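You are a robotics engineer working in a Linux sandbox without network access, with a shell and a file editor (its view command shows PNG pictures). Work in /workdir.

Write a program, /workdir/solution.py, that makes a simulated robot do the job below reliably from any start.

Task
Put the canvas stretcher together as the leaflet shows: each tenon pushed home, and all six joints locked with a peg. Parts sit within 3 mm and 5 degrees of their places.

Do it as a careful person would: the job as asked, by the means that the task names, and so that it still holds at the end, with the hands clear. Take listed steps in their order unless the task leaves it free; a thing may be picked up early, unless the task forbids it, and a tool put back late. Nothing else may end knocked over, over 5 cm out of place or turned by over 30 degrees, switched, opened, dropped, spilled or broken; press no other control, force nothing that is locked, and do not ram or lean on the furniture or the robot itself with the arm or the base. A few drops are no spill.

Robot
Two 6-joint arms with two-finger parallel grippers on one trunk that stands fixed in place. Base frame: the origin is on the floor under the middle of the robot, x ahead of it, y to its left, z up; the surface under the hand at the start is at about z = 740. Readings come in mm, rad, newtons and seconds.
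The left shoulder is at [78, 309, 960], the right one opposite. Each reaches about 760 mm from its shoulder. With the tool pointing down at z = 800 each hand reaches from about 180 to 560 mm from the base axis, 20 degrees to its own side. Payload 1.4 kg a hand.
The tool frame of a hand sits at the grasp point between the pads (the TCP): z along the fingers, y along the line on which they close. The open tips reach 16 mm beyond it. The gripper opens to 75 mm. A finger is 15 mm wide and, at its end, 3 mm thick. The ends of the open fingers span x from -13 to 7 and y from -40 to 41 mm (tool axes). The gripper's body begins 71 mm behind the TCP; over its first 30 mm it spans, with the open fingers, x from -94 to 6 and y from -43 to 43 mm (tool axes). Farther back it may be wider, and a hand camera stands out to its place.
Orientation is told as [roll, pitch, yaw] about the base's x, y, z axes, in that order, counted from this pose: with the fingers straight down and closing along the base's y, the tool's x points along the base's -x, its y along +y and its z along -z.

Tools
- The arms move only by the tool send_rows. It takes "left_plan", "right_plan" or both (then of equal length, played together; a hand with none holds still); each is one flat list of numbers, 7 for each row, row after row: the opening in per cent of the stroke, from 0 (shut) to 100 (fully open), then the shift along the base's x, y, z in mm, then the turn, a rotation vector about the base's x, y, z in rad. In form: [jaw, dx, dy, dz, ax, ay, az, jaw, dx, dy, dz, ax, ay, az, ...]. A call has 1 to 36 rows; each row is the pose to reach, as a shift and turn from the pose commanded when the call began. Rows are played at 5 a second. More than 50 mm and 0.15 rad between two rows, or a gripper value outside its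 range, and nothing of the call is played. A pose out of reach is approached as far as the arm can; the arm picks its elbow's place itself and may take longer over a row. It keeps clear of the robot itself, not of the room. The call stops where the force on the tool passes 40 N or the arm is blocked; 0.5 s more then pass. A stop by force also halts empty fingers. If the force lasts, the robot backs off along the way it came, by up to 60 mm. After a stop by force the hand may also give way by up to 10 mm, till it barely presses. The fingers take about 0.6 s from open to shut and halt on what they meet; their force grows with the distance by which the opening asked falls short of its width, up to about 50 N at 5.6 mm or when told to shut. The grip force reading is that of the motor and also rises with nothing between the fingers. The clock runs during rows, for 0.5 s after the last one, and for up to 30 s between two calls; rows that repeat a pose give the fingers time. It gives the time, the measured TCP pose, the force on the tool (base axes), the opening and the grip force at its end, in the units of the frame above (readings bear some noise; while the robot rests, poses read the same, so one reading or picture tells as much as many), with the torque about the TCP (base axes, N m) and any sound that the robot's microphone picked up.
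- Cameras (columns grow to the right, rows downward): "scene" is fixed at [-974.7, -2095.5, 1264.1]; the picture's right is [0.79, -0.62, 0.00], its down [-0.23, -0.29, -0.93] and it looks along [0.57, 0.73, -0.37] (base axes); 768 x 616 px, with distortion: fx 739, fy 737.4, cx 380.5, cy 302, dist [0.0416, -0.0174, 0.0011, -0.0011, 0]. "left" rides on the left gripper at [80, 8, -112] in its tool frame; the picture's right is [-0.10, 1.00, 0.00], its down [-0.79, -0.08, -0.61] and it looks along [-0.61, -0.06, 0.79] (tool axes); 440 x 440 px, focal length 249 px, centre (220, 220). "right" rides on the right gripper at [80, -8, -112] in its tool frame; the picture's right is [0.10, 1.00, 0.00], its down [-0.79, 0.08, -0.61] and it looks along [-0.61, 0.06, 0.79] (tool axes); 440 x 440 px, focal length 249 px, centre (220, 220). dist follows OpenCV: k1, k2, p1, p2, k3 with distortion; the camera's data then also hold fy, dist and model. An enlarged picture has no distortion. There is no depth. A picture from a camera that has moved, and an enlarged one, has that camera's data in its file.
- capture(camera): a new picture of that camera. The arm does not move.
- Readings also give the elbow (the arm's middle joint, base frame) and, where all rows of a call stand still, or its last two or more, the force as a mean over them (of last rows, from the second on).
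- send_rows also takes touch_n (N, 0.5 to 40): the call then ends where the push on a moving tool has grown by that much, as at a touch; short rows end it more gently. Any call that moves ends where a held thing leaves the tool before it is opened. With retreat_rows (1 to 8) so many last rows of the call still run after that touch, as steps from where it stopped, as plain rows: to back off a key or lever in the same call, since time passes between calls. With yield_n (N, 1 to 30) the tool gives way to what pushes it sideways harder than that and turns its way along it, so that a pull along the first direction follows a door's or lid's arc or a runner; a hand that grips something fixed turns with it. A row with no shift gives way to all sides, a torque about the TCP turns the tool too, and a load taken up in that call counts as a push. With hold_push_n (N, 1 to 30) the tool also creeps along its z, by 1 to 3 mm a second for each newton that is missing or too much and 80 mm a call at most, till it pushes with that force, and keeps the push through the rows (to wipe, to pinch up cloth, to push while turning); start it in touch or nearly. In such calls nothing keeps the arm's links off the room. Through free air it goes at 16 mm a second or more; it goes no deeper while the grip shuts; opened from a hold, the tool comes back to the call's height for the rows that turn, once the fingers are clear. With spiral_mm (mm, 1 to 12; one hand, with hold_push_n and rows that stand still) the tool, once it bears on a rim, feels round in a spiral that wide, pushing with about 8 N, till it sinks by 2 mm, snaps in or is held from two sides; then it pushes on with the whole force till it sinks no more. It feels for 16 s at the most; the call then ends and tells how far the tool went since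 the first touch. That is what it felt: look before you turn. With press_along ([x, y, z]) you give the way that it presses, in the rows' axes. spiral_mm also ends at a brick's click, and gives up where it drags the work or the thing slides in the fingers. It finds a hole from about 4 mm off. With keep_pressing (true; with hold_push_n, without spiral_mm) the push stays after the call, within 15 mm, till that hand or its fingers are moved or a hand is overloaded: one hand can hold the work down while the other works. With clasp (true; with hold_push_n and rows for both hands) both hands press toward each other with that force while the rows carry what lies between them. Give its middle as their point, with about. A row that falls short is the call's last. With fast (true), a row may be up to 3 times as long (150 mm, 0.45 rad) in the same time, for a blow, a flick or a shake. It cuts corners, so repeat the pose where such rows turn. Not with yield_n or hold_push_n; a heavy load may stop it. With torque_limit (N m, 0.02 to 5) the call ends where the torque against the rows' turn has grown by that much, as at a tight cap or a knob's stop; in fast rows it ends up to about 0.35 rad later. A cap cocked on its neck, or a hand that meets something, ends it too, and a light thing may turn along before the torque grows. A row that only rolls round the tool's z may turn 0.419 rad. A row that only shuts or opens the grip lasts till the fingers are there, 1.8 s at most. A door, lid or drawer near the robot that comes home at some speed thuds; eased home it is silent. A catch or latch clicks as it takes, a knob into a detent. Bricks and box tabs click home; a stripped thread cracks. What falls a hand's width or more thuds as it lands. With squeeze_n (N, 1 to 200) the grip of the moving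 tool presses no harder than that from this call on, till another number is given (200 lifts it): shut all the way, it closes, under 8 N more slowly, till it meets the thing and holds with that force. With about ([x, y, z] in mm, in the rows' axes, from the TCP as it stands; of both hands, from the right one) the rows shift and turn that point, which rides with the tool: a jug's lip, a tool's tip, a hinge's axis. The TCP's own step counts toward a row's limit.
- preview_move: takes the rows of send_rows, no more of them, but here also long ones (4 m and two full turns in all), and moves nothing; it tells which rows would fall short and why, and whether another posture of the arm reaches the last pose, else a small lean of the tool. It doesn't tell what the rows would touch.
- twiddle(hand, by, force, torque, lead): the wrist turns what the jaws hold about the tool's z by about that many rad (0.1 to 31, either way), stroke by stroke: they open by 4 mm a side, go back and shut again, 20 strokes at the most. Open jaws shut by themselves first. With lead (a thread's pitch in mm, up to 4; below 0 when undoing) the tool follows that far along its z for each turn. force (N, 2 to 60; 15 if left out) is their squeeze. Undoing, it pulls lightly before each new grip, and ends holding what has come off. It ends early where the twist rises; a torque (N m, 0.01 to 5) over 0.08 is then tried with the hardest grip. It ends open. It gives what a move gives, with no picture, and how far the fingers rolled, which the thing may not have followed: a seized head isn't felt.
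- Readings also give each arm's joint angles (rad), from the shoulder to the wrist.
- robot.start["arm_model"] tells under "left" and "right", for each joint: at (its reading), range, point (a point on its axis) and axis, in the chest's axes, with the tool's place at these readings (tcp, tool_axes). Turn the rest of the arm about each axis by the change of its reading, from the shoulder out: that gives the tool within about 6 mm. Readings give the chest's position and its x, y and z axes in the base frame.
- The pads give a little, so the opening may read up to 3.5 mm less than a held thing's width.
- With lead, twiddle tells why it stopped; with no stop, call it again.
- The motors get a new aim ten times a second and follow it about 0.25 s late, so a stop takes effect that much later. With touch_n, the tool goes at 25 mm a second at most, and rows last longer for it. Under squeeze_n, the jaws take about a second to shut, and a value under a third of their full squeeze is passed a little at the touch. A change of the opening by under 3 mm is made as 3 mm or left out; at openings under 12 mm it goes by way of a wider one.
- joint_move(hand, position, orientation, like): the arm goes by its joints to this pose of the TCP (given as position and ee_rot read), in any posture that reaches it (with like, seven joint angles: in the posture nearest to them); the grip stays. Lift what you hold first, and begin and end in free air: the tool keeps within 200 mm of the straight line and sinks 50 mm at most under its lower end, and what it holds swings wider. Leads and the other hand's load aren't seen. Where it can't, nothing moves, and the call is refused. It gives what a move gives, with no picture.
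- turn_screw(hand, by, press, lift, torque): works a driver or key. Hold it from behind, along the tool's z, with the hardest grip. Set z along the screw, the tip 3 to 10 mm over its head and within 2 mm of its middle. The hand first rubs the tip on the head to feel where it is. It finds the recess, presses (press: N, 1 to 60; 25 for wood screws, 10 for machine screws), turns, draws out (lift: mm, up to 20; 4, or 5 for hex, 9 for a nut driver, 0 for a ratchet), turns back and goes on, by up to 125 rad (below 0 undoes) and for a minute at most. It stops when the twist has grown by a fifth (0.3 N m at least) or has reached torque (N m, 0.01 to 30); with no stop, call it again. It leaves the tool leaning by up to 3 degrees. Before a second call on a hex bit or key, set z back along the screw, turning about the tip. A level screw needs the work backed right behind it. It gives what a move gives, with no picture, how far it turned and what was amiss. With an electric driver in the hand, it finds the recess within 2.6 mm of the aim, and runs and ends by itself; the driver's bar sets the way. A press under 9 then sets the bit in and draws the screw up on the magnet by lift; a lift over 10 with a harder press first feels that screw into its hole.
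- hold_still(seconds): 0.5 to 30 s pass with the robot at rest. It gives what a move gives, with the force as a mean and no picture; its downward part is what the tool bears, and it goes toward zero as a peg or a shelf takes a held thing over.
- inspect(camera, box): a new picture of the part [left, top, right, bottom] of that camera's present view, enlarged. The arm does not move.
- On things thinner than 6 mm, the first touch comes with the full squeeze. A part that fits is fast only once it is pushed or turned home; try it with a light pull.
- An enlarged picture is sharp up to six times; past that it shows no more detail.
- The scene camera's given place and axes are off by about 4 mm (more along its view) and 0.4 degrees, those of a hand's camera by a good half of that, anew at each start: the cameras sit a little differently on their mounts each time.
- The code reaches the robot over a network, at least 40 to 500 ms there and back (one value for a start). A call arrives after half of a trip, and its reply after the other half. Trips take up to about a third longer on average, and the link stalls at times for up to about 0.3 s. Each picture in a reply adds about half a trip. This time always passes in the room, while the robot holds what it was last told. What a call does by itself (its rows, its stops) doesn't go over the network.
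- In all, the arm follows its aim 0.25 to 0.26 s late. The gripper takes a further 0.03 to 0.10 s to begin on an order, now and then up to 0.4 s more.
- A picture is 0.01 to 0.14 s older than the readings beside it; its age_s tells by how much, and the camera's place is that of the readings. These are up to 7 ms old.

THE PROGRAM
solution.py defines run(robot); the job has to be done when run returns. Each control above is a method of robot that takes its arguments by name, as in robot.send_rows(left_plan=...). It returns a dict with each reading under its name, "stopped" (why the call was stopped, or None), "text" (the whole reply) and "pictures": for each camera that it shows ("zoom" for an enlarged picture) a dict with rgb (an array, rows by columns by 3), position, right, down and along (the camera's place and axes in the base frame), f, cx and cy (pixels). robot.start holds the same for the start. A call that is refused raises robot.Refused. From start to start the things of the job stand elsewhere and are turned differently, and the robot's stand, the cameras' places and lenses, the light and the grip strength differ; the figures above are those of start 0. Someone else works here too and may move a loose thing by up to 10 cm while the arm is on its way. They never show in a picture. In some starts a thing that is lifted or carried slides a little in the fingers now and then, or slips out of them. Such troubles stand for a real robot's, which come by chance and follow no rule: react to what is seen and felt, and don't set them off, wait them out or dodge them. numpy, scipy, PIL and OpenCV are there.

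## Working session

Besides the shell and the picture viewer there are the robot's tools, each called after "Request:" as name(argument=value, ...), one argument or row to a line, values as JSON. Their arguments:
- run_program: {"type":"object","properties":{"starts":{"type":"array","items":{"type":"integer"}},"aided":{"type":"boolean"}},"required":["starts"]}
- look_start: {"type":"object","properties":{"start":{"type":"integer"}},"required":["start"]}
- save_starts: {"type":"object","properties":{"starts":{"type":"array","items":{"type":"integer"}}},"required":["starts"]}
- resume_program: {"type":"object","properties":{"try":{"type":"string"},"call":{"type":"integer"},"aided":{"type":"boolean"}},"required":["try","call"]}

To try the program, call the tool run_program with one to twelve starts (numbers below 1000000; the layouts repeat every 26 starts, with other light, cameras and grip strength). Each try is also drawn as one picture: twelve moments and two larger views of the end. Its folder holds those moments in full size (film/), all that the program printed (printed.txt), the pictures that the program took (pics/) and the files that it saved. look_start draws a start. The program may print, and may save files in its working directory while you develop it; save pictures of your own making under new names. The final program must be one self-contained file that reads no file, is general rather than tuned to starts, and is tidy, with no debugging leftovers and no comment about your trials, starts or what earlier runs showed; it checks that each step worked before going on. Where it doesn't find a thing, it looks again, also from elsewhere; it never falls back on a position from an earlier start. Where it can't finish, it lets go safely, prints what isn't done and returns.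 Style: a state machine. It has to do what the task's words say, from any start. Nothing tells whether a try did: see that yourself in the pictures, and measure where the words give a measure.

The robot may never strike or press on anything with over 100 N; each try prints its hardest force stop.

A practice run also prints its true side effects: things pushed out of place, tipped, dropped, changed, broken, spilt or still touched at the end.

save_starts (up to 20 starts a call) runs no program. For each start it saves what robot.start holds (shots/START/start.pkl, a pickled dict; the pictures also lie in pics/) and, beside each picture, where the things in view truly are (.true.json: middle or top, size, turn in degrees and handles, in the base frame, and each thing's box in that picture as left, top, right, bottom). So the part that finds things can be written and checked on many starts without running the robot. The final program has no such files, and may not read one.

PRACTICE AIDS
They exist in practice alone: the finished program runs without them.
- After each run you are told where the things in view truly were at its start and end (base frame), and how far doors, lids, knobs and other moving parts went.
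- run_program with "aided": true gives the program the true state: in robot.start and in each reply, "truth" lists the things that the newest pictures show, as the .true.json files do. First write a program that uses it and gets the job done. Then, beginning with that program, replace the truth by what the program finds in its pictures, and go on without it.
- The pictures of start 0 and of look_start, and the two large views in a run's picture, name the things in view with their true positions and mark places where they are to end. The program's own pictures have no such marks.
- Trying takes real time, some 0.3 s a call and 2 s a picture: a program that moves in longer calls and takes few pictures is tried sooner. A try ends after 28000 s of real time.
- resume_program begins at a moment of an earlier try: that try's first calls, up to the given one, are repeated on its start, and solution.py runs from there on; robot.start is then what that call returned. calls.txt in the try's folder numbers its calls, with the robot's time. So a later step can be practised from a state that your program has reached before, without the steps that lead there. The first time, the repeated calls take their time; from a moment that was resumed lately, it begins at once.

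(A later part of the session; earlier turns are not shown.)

Request:
run_program(
  starts=[1,2,4,5,7,9],
  aided=true,
)

```text
start 1: the program ran to its end; ended at 1448 s after 695 calls; force stops 0; side effects: none; picture: runs/035_start1/film.png
truly, at the start (base frame, mm): long stretcher bar middle [451.0, 43.0, 761.0], turned -92.0 degrees; long stretcher bar middle [574.0, 294.0, 761.0], turned 178.0 degrees; short stretcher bar middle [560.0, -185.0, 761.0], turned -92.0 degrees; short stretcher bar middle [557.0, -270.0, 761.0], turned -92.0 degrees; narrow cross brace middle [576.0, 384.0, 761.0], turned -92.0 degrees; locking peg middle [630.0, -352.0, 768.0], turned -92.0 degrees; locking peg middle [680.0, -354.0, 768.0], turned -92.0 degrees
truly, at the end (base frame, mm): long stretcher bar middle [637.0, -8.0, 761.0], turned 88.0 degrees; long stretcher bar middle [435.0, -6.0, 761.0], turned -92.0 degrees; short stretcher bar middle [532.0, -137.0, 761.0], turned -91.0 degrees; short stretcher bar middle [540.0, 123.0, 761.0], turned 89.0 degrees; narrow cross brace middle [536.0, -7.0, 761.0], turned 89.0 degrees; locking peg middle [588.0, -92.0, 760.0], turned 158.0 degrees; locking peg middle [634.0, -8.0, 768.0], turned 78.0 degrees; locking peg middle [434.0, -136.0, 768.0], turned -93.0 degrees; locking peg middle [638.0, 122.0, 768.0], turned 77.0 degrees
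16 Setback: the long bar is not where it was
18 X  seek L1 [551.9 61.5 761.0 | 0.0 0.0 -83.7] ([551.7, 61.5, 761.0], -85.0, 0)
130 X drop s3 [578.4 -192.7 814.7 | -0.0 -0.7 -1.4] gap 0.0
130 Setback: forced drop
133 X  seek s3 [570.9 -233.3 761.0 | -0.0 0.0 178.2] ([569.1, -233.8, 761.0], -92.0, 0)
145 X drop s3 [583.8 -156.4 810.7 | -0.2 0.4 178.8] gap 0.0
145 Setback: forced drop
148 X  seek s3 [580.2 -179.3 761.0 | -0.0 0.0 178.7] ([578.6, -180.2, 761.0], -91.0, 0)
409 X drop L1 [523.5 -84.1 820.2 | -1.9 2.2 -177.1] gap 0.0
409 Setback: forced drop
411 X  seek L1 [496.3 -57.0 761.0 | 0.0 0.0 -166.4] ([496.1, -59.8, 761.0], -166.0, 0)
447 X drop L2 [556.4 311.6 815.9 | -0.3 0.5 122.1] gap 0.0
447 Setback: forced drop
450 X  seek L2 [557.5 308.3 761.0 | 0.0 -0.0 133.7] ([555.4, 306.1, 761.0], 134.0, 0)
664 Setback: the peg is not where it was
667 X  seek p6 [593.8 -91.3 759.8 | 1.4 5.8 63.5] ([592.6, -93.7, 760.0], 158.0, 90)
670 Setback: the short bar is out of reach
673 Setback: the short bar is out of reach
676 Setback: the short bar is out of reach
679 Setback: the short bar is out of reach
682 Setback: the short bar is out of reach
685 Setback: the short bar is out of reach
688 Setback: the short bar is out of reach
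691 Setback: the short bar is out of reach
694 Setback: the short bar is out of reach
695 Not done: 1 joints have no peg pressed home, and 1 of them are not kno

start 2: the program ran to its end; ended at 1540 s after 704 calls; force stops 0; side effects: none; picture: runs/035_start2/film.png
truly, at the start (base frame, mm): long stretcher bar middle [449.0, 45.0, 761.0], turned -91.0 degrees; long stretcher bar middle [568.0, 298.0, 761.0], turned 179.0 degrees; short stretcher bar middle [561.0, -182.0, 761.0], turned -91.0 degrees; short stretcher bar middle [559.0, -267.0, 761.0], turned -91.0 degrees; narrow cross brace middle [569.0, 388.0, 761.0], turned -91.0 degrees; locking peg middle [433.0, -345.0, 768.0], turned -91.0 degrees; locking peg middle [483.0, -345.0, 768.0], turned -91.0 degrees; locking peg middle [533.0, -346.0, 768.0], turned -91.0 degrees; locking peg middle [583.0, -347.0, 768.0], turned -91.0 degrees; locking peg middle [633.0, -348.0, 768.0], turned -91.0 degrees; locking peg middle [683.0, -348.0, 768.0], turned -91.0 degrees
truly, at the end (base frame, mm): long stretcher bar middle [635.0, 2.0, 761.0], turned 89.0 degrees; long stretcher bar middle [434.0, 1.0, 761.0], turned -91.0 degrees; short stretcher bar middle [533.0, -129.0, 761.0], turned -90.0 degrees; short stretcher bar middle [536.0, 131.0, 761.0], turned 90.0 degrees; narrow cross brace middle [535.0, 1.0, 761.0], turned 90.0 degrees; locking peg middle [631.0, -128.0, 768.0], turned 102.0 degrees; locking peg middle [438.0, 131.0, 768.0], turned -62.0 degrees; locking peg middle [632.0, 2.0, 768.0], turned 100.0 degrees; locking peg middle [436.0, 0.0, 768.0], turned -91.0 degrees; locking peg middle [434.0, -130.0, 768.0], turned -91.0 degrees; locking peg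 middle [634.0, 132.0, 768.0], turned 91.0 degrees
26 X drop L1 [433.2 -2.4 816.5 | 0.8 -0.9 -89.6] gap 0.0
26 Setback: forced drop
29 X  seek L1 [439.5 40.4 761.0 | -0.0 -0.0 -89.9] ([438.7, 41.6, 761.0], -90.0, 0)
63 X drop s4 [526.4 -35.6 813.5 | -1.0 -0.7 66.6] gap 0.0
63 Setback: forced drop
66 X  seek s4 [530.3 -65.4 761.0 | -0.0 0.0 54.4] ([530.8, -64.9, 761.0], -36.0, 0)
77 Setback: stopped in row 5 (right hand): the held thing left the tool; the comma
80 X  seek s4 [529.0 -62.7 761.0 | 0.0 0.0 54.7] ([528.5, -63.0, 761.0], -36.0, 0)
92 X drop s4 [520.1 -11.7 811.3 | -0.6 -0.8 78.9] gap 0.0
92 Setback: forced drop
95 X  seek s4 [522.0 -33.1 761.0 | -0.0 0.0 70.1] ([522.6, -32.8, 761.0], -20.0, 0)
119 Setback: the short bar is not where it was
122 X  seek s4 [526.4 82.2 761.0 | -0.0 0.0 88.8] ([526.1, 83.3, 761.0], -1.0, 0)
132 X drop s4 [530.8 83.0 812.4 | -0.1 0.3 88.9] gap 0.0
132 Setback: forced drop
135 X  seek s4 [530.4 84.8 761.0 | -0.0 0.0 88.8] ([530.4, 85.6, 761.0], -1.0, 0)
502 Setback: stopped in row 4 (left hand): the held thing left the tool; the comman
505 X  seek L2 [530.7 321.5 761.0 | -0.0 0.0 88.0] ([526.8, 320.4, 761.0], 89.0, 0)
704 Done: all six joints are closed and locked.

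start 4: the program ran to its end; ended at 1417 s after 679 calls; force stops 0; side effects: none; picture: runs/035_start4/film.png
truly, at the start (base frame, mm): long stretcher bar middle [451.0, 84.0, 761.0], turned -92.0 degrees; long stretcher bar middle [575.0, 335.0, 761.0], turned 178.0 degrees; short stretcher bar middle [559.0, -145.0, 761.0], turned -92.0 degrees; short stretcher bar middle [556.0, -230.0, 761.0], turned -92.0 degrees; narrow cross brace middle [578.0, 425.0, 761.0], turned -92.0 degrees
truly, at the end (base frame, mm): long stretcher bar middle [637.0, -2.0, 761.0], turned 88.0 degrees; long stretcher bar middle [436.0, 2.0, 761.0], turned -92.0 degrees; short stretcher bar middle [532.0, -130.0, 761.0], turned -91.0 degrees; short stretcher bar middle [540.0, 130.0, 761.0], turned 89.0 degrees; narrow cross brace middle [537.0, 0.0, 761.0], turned 89.0 degrees; locking peg middle [630.0, -131.0, 768.0], turned 142.0 degrees; locking peg middle [634.0, -2.0, 768.0], turned 77.0 degrees; locking peg middle [434.0, -128.0, 768.0], turned -92.0 degrees; locking peg middle [638.0, 128.0, 768.0], turned 100.0 degrees; stretcher work board middle [566.0, 80.0, 755.0], turned -92.0 degrees
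47 X drop L1 [449.6 31.3 811.5 | 0.4 -0.4 -91.7] gap 0.0
47 Setback: forced drop
50 X  seek L1 [453.6 66.7 761.0 | -0.0 0.0 -91.9] ([453.1, 65.5, 761.0], -92.0, 0)
149 X drop s3 [582.6 -135.7 778.6 | 0.2 0.7 177.8] gap 0.0
149 Setback: forced drop
152 X  seek s3 [580.0 -137.7 761.0 | -0.0 0.0 177.8] ([580.2, -138.1, 761.0], -92.0, 0)
209 X drop br5 [587.2 -5.9 814.9 | 0.1 0.4 178.2] gap 0.0
209 Setback: forced drop
212 X  seek br5 [584.4 23.5 761.0 | 0.0 0.0 177.0] ([585.2, 23.0, 761.0], -93.0, 0)
407 X drop L1 [438.8 -4.9 809.2 | 0.2 0.1 -92.2] gap 0.0
407 Setback: forced drop
410 X  seek L1 [431.2 -1.3 761.0 | 0.0 0.0 -92.6] ([431.8, -2.8, 761.0], -92.0, 0)
679 Done: all six joints are closed and locked.

start 5: the program ran to its end; ended at 1545 s after 698 calls; force stops 0; side effects: none; picture: runs/035_start5/film.png
truly, at the start (base frame, mm): long stretcher bar middle [445.0, 88.0, 761.0], turned -92.0 degrees; long stretcher bar middle [569.0, 339.0, 761.0], turned 178.0 degrees; short stretcher bar middle [551.0, -141.0, 761.0], turned -92.0 degrees; short stretcher bar middle [548.0, -226.0, 761.0], turned -92.0 degrees; narrow cross brace middle [572.0, 429.0, 761.0], turned -92.0 degrees; locking peg middle [420.0, -301.0, 768.0], turned -92.0 degrees; locking peg middle [470.0, -303.0, 768.0], turned -92.0 degrees; locking peg middle [520.0, -305.0, 768.0], turned -92.0 degrees; locking peg middle [570.0, -307.0, 768.0], turned -92.0 degrees; locking peg middle [620.0, -308.0, 768.0], turned -92.0 degrees; locking peg middle [670.0, -310.0, 768.0], turned -92.0 degrees
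truly, at the end (base frame, mm): long stretcher bar middle [629.0, -10.0, 761.0], turned 90.0 degrees; long stretcher bar middle [428.0, -11.0, 761.0], turned -90.0 degrees; short stretcher bar middle [527.0, -140.0, 761.0], turned -90.0 degrees; short stretcher bar middle [529.0, 120.0, 761.0], turned 90.0 degrees; narrow cross brace middle [528.0, -10.0, 761.0], turned 90.0 degrees; locking peg middle [625.0, -139.0, 768.0], turned 79.0 degrees; locking peg middle [431.0, 119.0, 768.0], turned -73.0 degrees; locking peg middle [626.0, -10.0, 768.0], turned 102.0 degrees; locking peg middle [430.0, -11.0, 768.0], turned -92.0 degrees; locking peg middle [429.0, -141.0, 768.0], turned -92.0 degrees; locking peg middle [627.0, 120.0, 768.0], turned 79.0 degrees; stretcher work board middle [559.0, 84.0, 755.0], turned -92.0 degrees
47 X drop L1 [424.9 16.6 813.5 | 0.6 -0.5 -92.1] gap 0.0
47 Setback: forced drop
50 X  seek L1 [426.7 55.3 761.0 | 0.0 -0.0 -91.8] ([427.2, 56.8, 761.0], -92.0, 0)
145 X drop s3 [555.0 -155.5 813.6 | 0.3 -0.3 -1.9] gap 0.0
145 Setback: forced drop
148 X  seek s3 [546.3 -192.1 761.0 | 0.0 -0.0 -1.6] ([544.1, -192.6, 761.0], -92.0, 0)
216 X drop br5 [557.1 435.4 813.9 | 0.1 1.1 177.6] gap 0.0
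216 Setback: forced drop
219 X  seek br5 [556.9 436.2 761.0 | 0.0 -0.0 177.8] ([558.2, 435.8, 761.0], -93.0, 0)
423 X drop L1 [444.7 34.4 810.6 | -0.8 0.6 -131.4] gap 0.0
423 Setback: forced drop
426 X  seek L1 [422.5 23.6 761.0 | 0.0 0.0 -119.3] ([423.2, 23.3, 761.0], -119.0, 0)
698 Done: all six joints are closed and locked.

start 7: the program ran to its end; ended at 1688 s after 691 calls; force stops 0; side effects: none; picture: runs/035_start7/film.png
truly, at the start (base frame, mm): long stretcher bar middle [446.0, 44.0, 761.0], turned -92.0 degrees; long stretcher bar middle [570.0, 295.0, 761.0], turned 178.0 degrees; short stretcher bar middle [553.0, -185.0, 761.0], turned -92.0 degrees; short stretcher bar middle [550.0, -270.0, 761.0], turned -92.0 degrees; narrow cross brace middle [573.0, 385.0, 761.0], turned -92.0 degrees; locking peg middle [422.0, -345.0, 768.0], turned -92.0 degrees; locking peg middle [622.0, -352.0, 768.0], turned -92.0 degrees; locking peg middle [672.0, -354.0, 768.0], turned -92.0 degrees
truly, at the end (base frame, mm): long stretcher bar middle [635.0, -7.0, 761.0], turned 88.0 degrees; long stretcher bar middle [435.0, -5.0, 761.0], turned -92.0 degrees; short stretcher bar middle [531.0, -136.0, 761.0], turned -91.0 degrees; short stretcher bar middle [539.0, 124.0, 761.0], turned 89.0 degrees; narrow cross brace middle [535.0, -6.0, 761.0], turned 89.0 degrees; locking peg middle [629.0, -137.0, 768.0], turned 122.0 degrees; locking peg middle [441.0, 125.0, 768.0], turned -63.0 degrees; locking peg middle [633.0, -7.0, 768.0], turned 77.0 degrees; locking peg middle [437.0, -5.0, 768.0], turned -80.0 degrees; locking peg middle [433.0, -134.0, 768.0], turned -92.0 degrees; locking peg middle [637.0, 123.0, 768.0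], turned 87.0 degrees
26 X drop L1 [441.8 -2.6 813.5 | 0.7 -1.0 -91.9] gap 0.0
26 Setback: forced drop
29 X  seek L1 [450.7 33.2 761.0 | -0.0 0.0 -91.5] ([449.5, 34.2, 761.0], -92.0, 0)
59 X drop s4 [563.0 -189.0 809.9 | 0.2 -0.8 178.4] gap 0.0
59 Setback: forced drop
62 X  seek s4 [558.9 -187.4 761.0 | -0.0 0.0 178.1] ([558.1, -186.5, 761.0], -92.0, 0)
72 X drop s4 [557.0 -180.1 813.5 | 0.0 0.7 177.4] gap 0.0
72 Setback: forced drop
75 X  seek s4 [557.2 -182.2 761.0 | 0.0 0.0 176.9] ([556.5, -181.9, 761.0], -93.0, 0)
107 X drop s4 [541.4 33.9 809.6 | -0.5 -0.1 -69.4] gap 0.0
107 Setback: forced drop
110 X  seek s4 [524.3 17.4 761.0 | 0.0 0.0 97.9] ([524.9, 18.1, 761.0], 8.0, 0)
464 Setback: the long bar is not where it was
466 X  seek L2 [580.6 291.9 761.0 | 0.0 -0.0 177.2] ([577.6, 289.3, 761.0], 178.0, 0)
691 Done: all six joints are closed and locked.

start 9: the program ran to its end; ended at 1404 s after 676 calls; force stops 0; side effects: none; picture: runs/035_start9/film.png
truly, at the start (base frame, mm): long stretcher bar middle [447.0, 66.0, 761.0], turned -92.0 degrees; long stretcher bar middle [570.0, 317.0, 761.0], turned 178.0 degrees; short stretcher bar middle [555.0, -163.0, 761.0], turned -92.0 degrees; short stretcher bar middle [553.0, -248.0, 761.0], turned -92.0 degrees; narrow cross brace middle [573.0, 407.0, 761.0], turned -92.0 degrees; locking peg middle [675.0, -332.0, 768.0], turned -92.0 degrees
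truly, at the end (base frame, mm): long stretcher bar middle [634.0, -11.0, 761.0], turned 89.0 degrees; long stretcher bar middle [432.0, -9.0, 761.0], turned -91.0 degrees; short stretcher bar middle [530.0, -140.0, 761.0], turned -90.0 degrees; short stretcher bar middle [536.0, 120.0, 761.0], turned 90.0 degrees; narrow cross brace middle [533.0, -10.0, 761.0], turned 90.0 degrees; locking peg middle [628.0, -140.0, 768.0], turned 123.0 degrees; locking peg middle [631.0, -11.0, 768.0], turned 78.0 degrees; locking peg middle [432.0, -139.0, 768.0], turned -92.0 degrees; locking peg middle [634.0, 119.0, 768.0], turned 83.0 degrees; stretcher work board middle [562.0, 62.0, 755.0], turned -92.0 degrees
47 X drop L1 [437.2 16.7 813.8 | 0.6 -0.4 -90.8] gap 0.0
47 Setback: forced drop
50 X  seek L1 [443.2 58.1 761.0 | 0.0 -0.0 -90.8] ([442.6, 60.5, 761.0], -92.0, 0)
62 X drop L1 [435.8 -2.1 813.4 | 0.5 -0.7 -91.0] gap 0.0
62 Setback: forced drop
65 X  seek L1 [436.9 13.1 761.0 | 0.0 0.0 -91.1] ([436.1, 14.4, 761.0], -92.0, 0)
77 X drop s4 [550.5 65.7 806.8 | 0.9 0.5 134.0] gap 0.0
77 Setback: forced drop
80 X  seek s4 [540.0 46.9 761.0 | 0.0 0.0 123.5] ([539.8, 46.9, 761.0], 33.0, 0)
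91 Setback: stopped in row 5 (left hand): the held thing left the tool; the comman
94 X  seek s4 [538.7 47.8 761.0 | -0.0 -0.0 124.2] ([538.9, 47.8, 761.0], 33.0, 0)
107 X drop L1 [436.0 1.7 813.3 | 0.3 0.6 -91.2] gap 0.0
107 Setback: forced drop
110 X  seek L1 [432.1 0.8 761.0 | 0.0 0.0 -91.0] ([430.7, 3.7, 761.0], -92.0, 0)
676 Done: all six joints are closed and locked.
```

```bash
cd /workdir; awk '/== call 6[0-9][0-9] /,0' runs/035_start1/log.txt | cut -c1-210 | sed -E 's/ +/ /g' | head -120 | tail -85
```

```text
== call 655 t 1396 inspect
== call 655 t 1396 choose L1[641.0 -8.4 761.0 | -0.0 0.0 88.4] gaps -0.0 -0.0 -0.0 pegs 0.0 0.0 0.0 L2[441.1 -2.8 761.0 | 0.0 -0.0 -91.6] gaps -0.0 -0.0 -0.0 pegs 0.0 0.0 0.0
== call 655 t 1396 check_peg L1[641.0 -8.4 761.0 | -0.0 0.0 88.4] 2
 288 L measure_peg<_m2<check_peg L1:90/1.00(9/1.0) p11:19/1.00(6/1.0) rel [129.7 2.5 9.0 ^ 0.0 -0.0] F [-1.5 -0.2 0.5]
 289 L measure_peg<_m2<check_peg L1:49/1.00(20/1.0) p11:46/1.00(17/1.0) rel [129.7 2.1 8.4 ^ 0.0 0.0] F [-1.5 -0.2 0.5]
 peg height -0.6
== call 658 t 1400 choose L1[642.0 -8.5 761.0 | -0.0 0.0 88.3] gaps -1.9 -0.8 0.4 pegs 0.0 0.0 -0.6 L2[442.9 -4.5 761.0 | 0.0 -0.0 -91.2] gaps 0.0 0.0 0.0 pegs 0.0 0.0 0.0
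== call 658 t 1400 check_peg L1[642.0 -8.5 761.0 | -0.0 0.0 88.3] 1
 290 R measure_peg<_m2<check_peg L1:133/1.00(4/1.0) p6:10/0.03(5/0.1) p8:16/1.00(6/1.0) rel [-0.0 2.7 9.0 ^ 0.0 -0.0] F [-2.6 -1.4 -0.5]
 291 R measure_peg<_m2<check_peg L1:79/1.00(0/0.0) p8:45/0.98(16/0.9) rel [0.1 2.2 8.5 ^ -0.0 0.0] F [-2.6 -1.4 -0.5]
 peg height -0.5
== call 662 t 1411 choose L1[642.2 -8.8 761.0 | -0.0 0.0 88.3] gaps -2.8 -1.3 0.2 pegs 0.0 -0.5 0.0 L2[443.5 -5.1 761.0 | 0.0 -0.0 -91.1] gaps 0.0 0.0 0.0 pegs 0.0 0.0 -0.0
== call 662 t 1411 check_peg L1[642.2 -8.8 761.0 | -0.0 0.0 88.3] 0
 SORTED OUT, lost: ['p6']
 292 R measure_peg<_m2<check_peg L1:105/1.00(21/1.0) rel [-130.0 2.3 9.0 ^ 0.0 -0.0] F [1.8 1. 0. ]
Setback: the peg is not where it was
== call 664 t 1415 recover
== call 664 t 1415 choose L1[642.1 -9.9 761.0 | -0.0 0.0 88.2] gaps -1.2 0.0 -0.0 pegs 0.0 0.0 -0.0 L2[442.7 -4.7 761.0 | 0.0 -0.0 -91.5] gaps 0.0 -0.6 0.0 pegs 0.0 0.0 0.0
== call 664 t 1415 seek p6+0[635.8 -139.7 770.0 ^ -0.0 0.0]
 293 R search<seek<_sk 
 found p6 [593.8 -91.3 759.8 | 1.4 5.8 63.5] 58 0.97
X seek p6 [593.8 -91.3 759.8 | 1.4 5.8 63.5] ([592.6, -93.7, 760.0], 158.0, 90)
== call 667 t 1418 choose L1[642.0 -9.3 761.0 | -0.0 0.0 88.2] gaps -3.2 0.0 0.1 pegs - 0.0 -0.0 L2[443.6 -5.5 761.0 | 0.0 -0.0 -91.1] gaps 0.0 -1.6 0.0 pegs 0.0 0.0 0.0
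== call 667 t 1418 check_seam L1[642.0 -9.3 761.0 | -0.0 0.0 88.2] 0
 294 R measure_seam<_m<check_seam L1:106/1.00(21/1.0) s4:24/0.97(0/0.0) rel [-130.4 99.4 -0.0 | 0.0 -0.0 -89.9] F [-2.3 -1. -0.5]
 295 R measure_seam<_m<check_seam L1:96/1.00(49/1.0) s4:30/0.93(0/0.0) rel [-130.7 98.4 -0.0 | 0.0 -0.0 -89.6] F [-2.3 -1. -0.5]
 seam 1.5 believed -1.6
== call 670 t 1422 choose L1[642.0 -9.5 761.0 | -0.0 0.0 88.1] gaps -1.6 0.1 0.1 pegs - -0.0 -0.0 L2[442.8 -4.3 761.0 | 0.0 -0.0 -91.5] gaps 0.0 -0.8 0.0 pegs 0.0 0.0 0.0
== call 670 t 1422 fit s4[537.8 -136.2 761.0 | -0.0 -0.0 -1.9] L1[642.0 -9.5 761.0 | -0.0 0.0 88.1] 0
Setback: the short bar is out of reach
== call 670 t 1422 recover
== call 670 t 1422 choose L1[642.0 -9.5 761.0 | -0.0 0.0 88.1] gaps -0.0 -0.0 -0.0 pegs - 0.0 0.0 L2[442.1 -2.9 761.0 | 0.0 -0.0 -91.9] gaps -0.0 -0.0 -0.0 pegs 0.0 0.0 0.0
== call 670 t 1422 check_seam L1[642.0 -9.5 761.0 | -0.0 0.0 88.1] 0
 296 R measure_seam<_m<check_seam L1:107/1.00(22/1.0) s4:24/0.97(0/0.0) rel [-130.5 99.2 -0.0 | 0.0 -0.0 -89.8] F [0.9 1.3 0.2]
 297 R measure_seam<_m<check_seam L1:95/1.00(50/1.0) s4:28/0.93(0/0.0) rel [-130.7 98.4 -0.0 | 0.0 -0.0 -89.6] F [0.9 1.3 0.2]
 seam 1.4 believed -1.6
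== call 673 t 1424 choose L1[642.1 -9.5 761.0 | -0.0 0.0 88.1] gaps -1.6 0.0 0.0 pegs - 0.0 -0.0 L2[442.9 -4.3 761.0 | 0.0 -0.0 -91.5] gaps 0.0 -0.8 0.0 pegs 0.0 0.0 0.0
== call 673 t 1424 fit s4[537.9 -136.1 761.0 | -0.0 -0.0 -1.9] L1[642.1 -9.5 761.0 | -0.0 0.0 88.1] 0
Setback: the short bar is out of reach
== call 673 t 1424 recover
== call 673 t 1424 choose L1[642.1 -9.5 761.0 | -0.0 0.0 88.1] gaps -0.0 -0.0 -0.0 pegs - 0.0 0.0 L2[442.2 -2.9 761.0 | 0.0 -0.0 -91.9] gaps -0.0 -0.0 -0.0 pegs 0.0 0.0 0.0
== call 673 t 1424 check_seam L1[642.1 -9.5 761.0 | -0.0 0.0 88.1] 0
 298 R measure_seam<_m<check_seam L1:107/1.00(22/1.0) s4:22/1.00(0/0.0) rel [-130.4 99.1 -0.0 | 0.0 -0.0 -89.8] F [-1.1 0.2 -1. ]
 299 R measure_seam<_m<check_seam L1:94/1.00(50/1.0) s4:28/0.93(0/0.0) rel [-130.7 98.3 -0.0 | 0.0 -0.0 -89.6] F [-1.1 0.2 -1. ]
 seam 1.4 believed -1.7
== call 676 t 1427 choose L1[642.1 -9.5 761.0 | -0.0 0.0 88.1] gaps -1.7 0.0 0.0 pegs - 0.0 0.0 L2[443.0 -4.4 761.0 | 0.0 -0.0 -91.5] gaps 0.0 -0.9 0.0 pegs 0.0 0.0 0.0
== call 676 t 1427 fit s4[537.9 -136.1 761.0 | -0.0 -0.0 -1.9] L1[642.1 -9.5 761.0 | -0.0 0.0 88.1] 0
Setback: the short bar is out of reach
== call 676 t 1427 recover
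== call 676 t 1427 choose L1[642.1 -9.5 761.0 | -0.0 0.0 88.1] gaps -0.0 -0.0 -0.0 pegs - 0.0 0.0 L2[442.2 -2.9 761.0 | 0.0 -0.0 -91.9] gaps -0.0 -0.0 -0.0 pegs 0.0 0.0 0.0
== call 676 t 1427 check_seam L1[642.1 -9.5 761.0 | -0.0 0.0 88.1] 0
 300 R measure_seam<_m<check_seam L1:106/1.00(21/1.0) s4:26/1.00(0/0.0) rel [-130.6 98.8 -0.0 | -0.0 -0.0 -89.7] F [2.7 0.3 1.1]
 301 R measure_seam<_m<check_seam L1:94/1.00(49/1.0) s4:32/0.97(0/0.0) rel [-130.9 97.8 -0.0 | 0.0 -0.0 -89.5] F [2.7 0.3 1.1]
 seam 1.4 believed -2.2
== call 679 t 1430 choose L1[642.2 -9.5 761.0 | -0.0 0.0 88.1] gaps -2.2 0.0 0.0 pegs - 0.0 0.0 L2[443.3 -4.7 761.0 | 0.0 -0.0 -91.4] gaps 0.0 -1.1 0.0 pegs 0.0 0.0 0.0
== call 679 t 1430 fit s4[537.9 -136.1 761.0 | -0.0 -0.0 -1.9] L1[642.2 -9.5 761.0 | -0.0 0.0 88.1] 0
Setback: the short bar is out of reach
== call 679 t 1430 recover
== call 679 t 1430 choose L1[642.2 -9.5 761.0 | -0.0 0.0 88.1] gaps -0.0 -0.0 -0.0 pegs - 0.0 0.0 L2[442.3 -2.9 761.0 | 0.0 -0.0 -91.9] gaps -0.0 -0.0 -0.0 pegs 0.0 0.0 0.0
== call 679 t 1430 check_seam L1[642.2 -9.5 761.0 | -0.0 0.0 88.1] 0
 302 R measure_seam<_m<check_seam L1:106/1.00(21/1.0) s4:26/1.00(0/0.0) rel [-130.5 99.1 -0.0 | 0.0 -0.0 -89.8] F [-1.5 -0.8 -0.5]
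 303 R measure_seam<_m<check_seam L1:94/1.00(49/1.0) s4:32/0.94(0/0.0) rel [-130.9 97.9 -0.0 | 0.0 -0.0 -89.5] F [-1.5 -0.8 -0.5]
 seam 1.4 believed -2.1
== call 682 t 1432 choose L1[642.0 -9.4 761.0 | -0.0 0.0 88.0] gaps -2.1 -0.1 0.0 pegs - 0.0 0.0 L2[443.2 -4.4 761.0 | 0.0 -0.0 -91.5] gaps 0.0 -0.9 0.0 pegs -0.0 0.0 0.0
== call 682 t 1432 fit s4[537.6 -135.9 761.0 | -0.0 -0.0 -2.0] L1[642.0 -9.4 761.0 | -0.0 0.0 88.0] 0
Setback: the short bar is out of reach
== call 682 t 1432 recover
== call 682 t 1432 choose L1[642.0 -9.4 761.0 | -0.0 0.0 88.0] gaps -0.0 -0.0 -0.0 pegs - 0.0 0.0 L2[442.2 -2.6 761.0 | 0.0 -0.0 -92.0] gaps -0.0 -0.0 -0.0 pegs 0.0 0.0 0.0
== call 682 t 1432 check_seam L1[642.0 -9.4 761.0 | -0.0 0.0 88.0] 0
 304 R measure_seam<_m<check_seam L1:107/1.00(21/1.0) s4:25/1.00(0/0.0) rel [-130.5 99.1 -0.0 | 0.0 -0.0 -89.8] F [-0.8 -0.9 -0.6]
 305 R measure_seam<_m<check_seam L1:96/1.00(49/1.0) s4:31/0.94(0/0.0) rel [-130.8 98.1 -0.0 | 0.0 -0.0 -89.5] F [-0.8 -0.9 -0.6]
 seam 1.5 believed -1.9
== call 685 t 1434 choose L1[642.1 -9.4 761.0 | -0.0 0.0 88.0] gaps -1.9 0.1 0.1 pegs - 0.0 0.0 L2[443.1 -4.2 761.0 | 0.0 -0.0 -91.5] gaps 0.0 -1.0 0.0 pegs 0.0 0.0 0.0
== call 685 t 1434 fit s4[537.7 -135.9 761.0 | -0.0 -0.0 -2.0] L1[642.1 -9.4 761.0 | -0.0 0.0 88.0] 0
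Setback: the short bar is out of reach
== call 685 t 1434 recover
== call 685 t 1434 choose L1[642.1 -9.4 761.0 | -0.0 0.0 88.0] gaps -0.0 -0.0 -0.0 pegs - 0.0 0.0 L2[442.2 -2.6 761.0 | 0.0 -0.0 -92.0] gaps -0.0 -0.0 -0.0 pegs 0.0 0.0 0.0
== call 685 t 1434 check_seam L1[642.1 -9.4 761.0 | -0.0 0.0 88.0] 0
 306 R measure_seam<_m<check_seam L1:107/1.00(21/1.0) s4:25/1.00(0/0.0) rel [-130.5 99.0 -0.0 | 0.0 -0.0 -89.8] F [-0.4 0.8 0. ]
 307 R measure_seam<_m<check_seam L1:94/1.00(49/1.0) s4:31/0.97(0/0.0) rel [-130.8 98.0 -0.0 | 0.0 -0.0 -89.5] F [-0.4 0.8 0. ]
 seam 1.5 believed -2.0
== call 688 t 1437 choose L1[642.1 -9.5 761.0 | -0.0 0.0 88.0] gaps -2.0 0.0 0.0 pegs - 0.0 0.0 L2[443.2 -4.3 761.0 | 0.0 -0.0 -91.5] gaps 0.0 -1.0 0.0 pegs 0.0 0.0 0.0
== call 688 t 1437 fit s4[537.7 -136.0 761.0 | -0.0 -0.0 -2.0] L1[642.1 -9.5 761.0 | -0.0 0.0 88.0] 0
Setback: the short bar is out of reach
== call 688 t 1437 recover
```

```bash
cd /workdir && grep -n "p6" runs/035_start1/log.txt | cut -c1-200 | sed -E 's/ +/ /g' | awk 'NR>8' | head -50
```

```text
285: 170 R watch_peg<insert_peg<lock L1:72/0.77(14/1.0) p6:15/1.00(6/1.0) rel [-130.1 2.4 14.1 ^ 0.1 0.2] F [-4.3 -4.4 0. ]
286: 171 R watch_peg<drive_peg<insert_peg<lock L1:70/0.82(12/1.0) p6:17/0.94(8/0.9) rel [-129.0 1.2 9.2 ^ -0.3 0.2] F [0.3 0.4 3.5]
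289: 172 L measure_peg<_m2<check_peg L1:98/0.99(14/1.0) p6:16/0.94(5/0.8) rel [-129.8 2.0 9.2 ^ 0.0 -0.0] F [-0.4 1.2 0.5]
290: 173 L measure_peg<_m2<check_peg L1:61/0.98(21/1.0) p6:38/1.00(11/1.0) rel [-130.0 2.0 8.8 ^ 0.0 -0.0] F [-0.4 1.2 0.5]
314: 180 R take<_tk2<carry L2:45/0.82(5/0.0) br5:58/1.00(0/0.0) p6:13/0.02(5/0.1)
315: 181 R take br5:71/1.00(0/0.0) p6:14/0.17(5/0.1)
316: 182 R take br5:72/1.00(0/0.0) p6:13/0.09(5/0.1)
317: 183 R take br5:76/0.97(3/0.4) p6:14/0.00(5/0.0)
318: 184 R take<_tk2<carry br5:62/0.98(3/0.7) p6:14/0.06(5/0.1)
321: 185 R check_hold<_c<carry<move br5:63/0.95(3/1.0) p6:13/0.06(5/0.0) p11:13/0.71(4/0.1)
322: 186 R check_hold<_c<carry<move bd0:18/0.63(18/0.6) br5:60/0.98(3/1.0) p6:13/0.03(5/0.0)
324: 187 R set_down<move br5:62/0.93(3/0.6) p6:13/0.14(5/0.2)
325: 188 R set_down<move s4:17/0.00(0/0.0) br5:62/0.98(3/0.7) p6:13/0.00(5/0.0) p11:13/0.71(4/0.9)
326: 189 R set_down<move p6:14/0.14(5/0.1)
374: 212 R take<_tk2<join bd0:13/0.74(13/0.7) L2:58/0.76(0/0.0) br5:101/0.97(20/0.8) p6:10/0.18(3/0.1)
376: 214 R take br5:88/0.94(21/0.7) p6:10/0.15(3/0.1)
378: 216 R take<_tk2<join br5:53/0.95(23/0.9) p6:11/0.10(4/0.1)
381: 218 L holding_down<__enter__ L2:80/1.00(18/1.0) p6:8/0.15(3/0.2)
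382: 219 L watch<join<fit L2:71/1.00(18/1.0) br5:61/0.96(9/1.0) p6:9/0.13(3/0.1) rel [-0.0 144.8 -0.2 | 0.1 -0.0 -89.2] F [ 0.3 -0.3 16.8]
383: 220 R watch<join<fit bd0:8/0.49(8/0.5) L2:95/0.99(30/1.0) br5:53/0.93(23/0.8) p6:11/0.11(4/0.1) rel [0.4 144.8 -0.2 | 0.1 0.0 -89.3] F [-0.1 -0.1 0.7]
384: 221 L watch<join L2:71/1.00(18/1.0) br5:63/0.96(8/1.0) p6:9/0.13(3/0.1) rel [-0.6 137.8 -0.0 | -0.1 -0.1 -89.9] F [ 0.5 0. 16.8]
385: 222 R watch<join bd0:8/0.41(8/0.4) L2:101/0.98(29/1.0) br5:48/0.99(20/1.0) p6:11/0.00(4/0.0) rel [-0.6 137.4 -0.0 | -0.1 -0.1 -89.9] F [-1.4 -1. -0.2]
386: 223 L watch<slide<join<fit L2:64/0.99(17/1.0) br5:60/0.95(1/1.0) p6:8/0.09(3/0.1) rel [-1.2 119.9 0.3 | -0.1 0.1 -90.0] F [ 0.2 0.5 16.2]
387: 224 R watch<slide<join<fit bd0:9/0.44(9/0.4) L2:155/0.92(21/1.0) br5:18/1.00(1/1.0) p6:11/0.05(4/0.1) rel [-0.1 120.4 -0.3 | -0.1 0.1 -89.8] F [2.6 2.3 0.9]
388: 225 L watch<slide<join<fit L1:25/0.54(2/0.9) L2:61/1.00(16/1.0) br5:50/0.94(0/0.0) p6:8/0.09(3/0.1) rel [-0.5 98.9 -0.3 | 0.0 0.1 -90.0] F [-1.4 0. 17.1]
389: 226 R watch<slide<join<fit L2:171/0.91(16/1.0) p6:11/0.00(4/0.0) rel [0.3 100.0 -0.5 | 0.1 -0.0 -90.0] F [ 1.4 -1.6 0.1]
396: 229 R measure_seam<_m<check_seam L2:137/0.94(32/1.0) s4:59/1.00(0/1.0) p6:9/0.23(3/0.1) rel [129.6 101.4 0.0 | 0.0 -0.0 90.0] F [0.4 0.6 0. ]
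401: 231 L measure_seam<_m<check_seam L2:143/0.95(37/1.0) s3:58/1.00(0/1.0) p6:10/0.18(4/0.1) rel [-129.6 101.4 -0.0 | -0.0 -0.0 90.0] F [-0.5 0.4 1. ]
419: 244 R watch_peg<insert_peg<lock L2:82/0.84(24/1.0) p6:8/0.12(2/0.2) p10:14/0.60(7/0.5) rel [130.3 2.6 13.8 ^ 0.3 -0.1] F [1.1 0.7 0. ]
420: 245 R watch_peg<drive_peg<insert_peg<lock L2:76/0.83(19/1.0) p6:9/0.12(3/0.1) p10:17/0.56(9/0.2) rel [130.1 -0.1 10.0 ^ -0.2 0.9] F [-0.6 -1.6 3.9]
421: 246 R watch_peg<drive_peg<insert_peg<lock L2:76/0.84(19/1.0) p6:9/0.12(3/0.1) p10:17/0.56(9/0.2) rel [129.9 -0.1 10.1 ^ -0.5 1.0] F [ 0. -0.7 7.4]
422: 247 R watch_peg<drive_peg<insert_peg<lock L2:75/0.80(19/1.0) p6:9/0.14(3/0.2) p10:17/0.56(9/0.2) rel [130.0 0.1 9.8 ^ -0.4 0.7] F [-0.5 0. 12.2]
423: 248 R watch_peg<drive_peg<insert_peg<lock L2:75/0.84(19/1.0) p6:9/0.16(3/0.1) p10:17/0.56(9/0.2) rel [130.0 0.2 9.7 ^ -0.6 0.6] F [-2.2 -1.1 17.2]
424: 249 R watch_peg<drive_peg<insert_peg<lock L2:76/0.84(19/1.0) p6:9/0.12(3/0.1) p10:17/0.56(9/0.2) rel [129.9 0.3 9.7 ^ -0.6 0.5] F [-1.8 -0.6 22.3]
427: 250 R measure_peg<_m2<check_peg L2:126/1.00(24/1.0) p6:9/0.21(3/0.1) p10:16/1.00(5/1.0) rel [129.9 1.9 9.0 ^ -0.0 -0.0] F [-0.8 1.3 0.4]
440: 258 R check_hold<_c<insert_peg<lock p6:9/0.19(3/0.2) p9:12/1.00(5/1.0)
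455: 267 R take<_tk2<take_peg p6:9/0.16(3/0.0) p7:16/1.00(6/1.0)
456: 268 R take p6:10/0.00(3/0.0) p7:17/1.00(6/1.0)
457: 269 R take p6:10/0.04(3/0.0) p7:18/1.00(6/1.0)
458: 270 R take<_tk2<take_peg p6:10/0.00(3/0.0)
460: 271 R check_hold<_c<lift_peg<lock p6:10/0.05(3/0.0) p7:13/1.00(5/1.0)
478: 286 L measure_peg<_m2<check_peg L2:97/0.98(14/1.0) p6:10/0.18(4/0.2) p7:16/1.00(5/1.0) rel [-129.5 2.2 9.2 ^ 0.0 -0.0] F [-0.3 0. 0. ]
490: 290 R measure_peg<_m2<check_peg L1:133/1.00(4/1.0) p6:10/0.03(5/0.1) p8:16/1.00(6/1.0) rel [-0.0 2.7 9.0 ^ 0.0 -0.0] F [-2.6 -1.4 -0.5]
495: SORTED OUT, lost: ['p6']
500:== call 664 t 1415 seek p6+0[635.8 -139.7 770.0 ^ -0.0 0.0]
502: found p6 [593.8 -91.3 759.8 | 1.4 5.8 63.5] 58 0.97
503:X seek p6 [593.8 -91.3 759.8 | 1.4 5.8 63.5] ([592.6, -93.7, 760.0], 158.0, 90)
```

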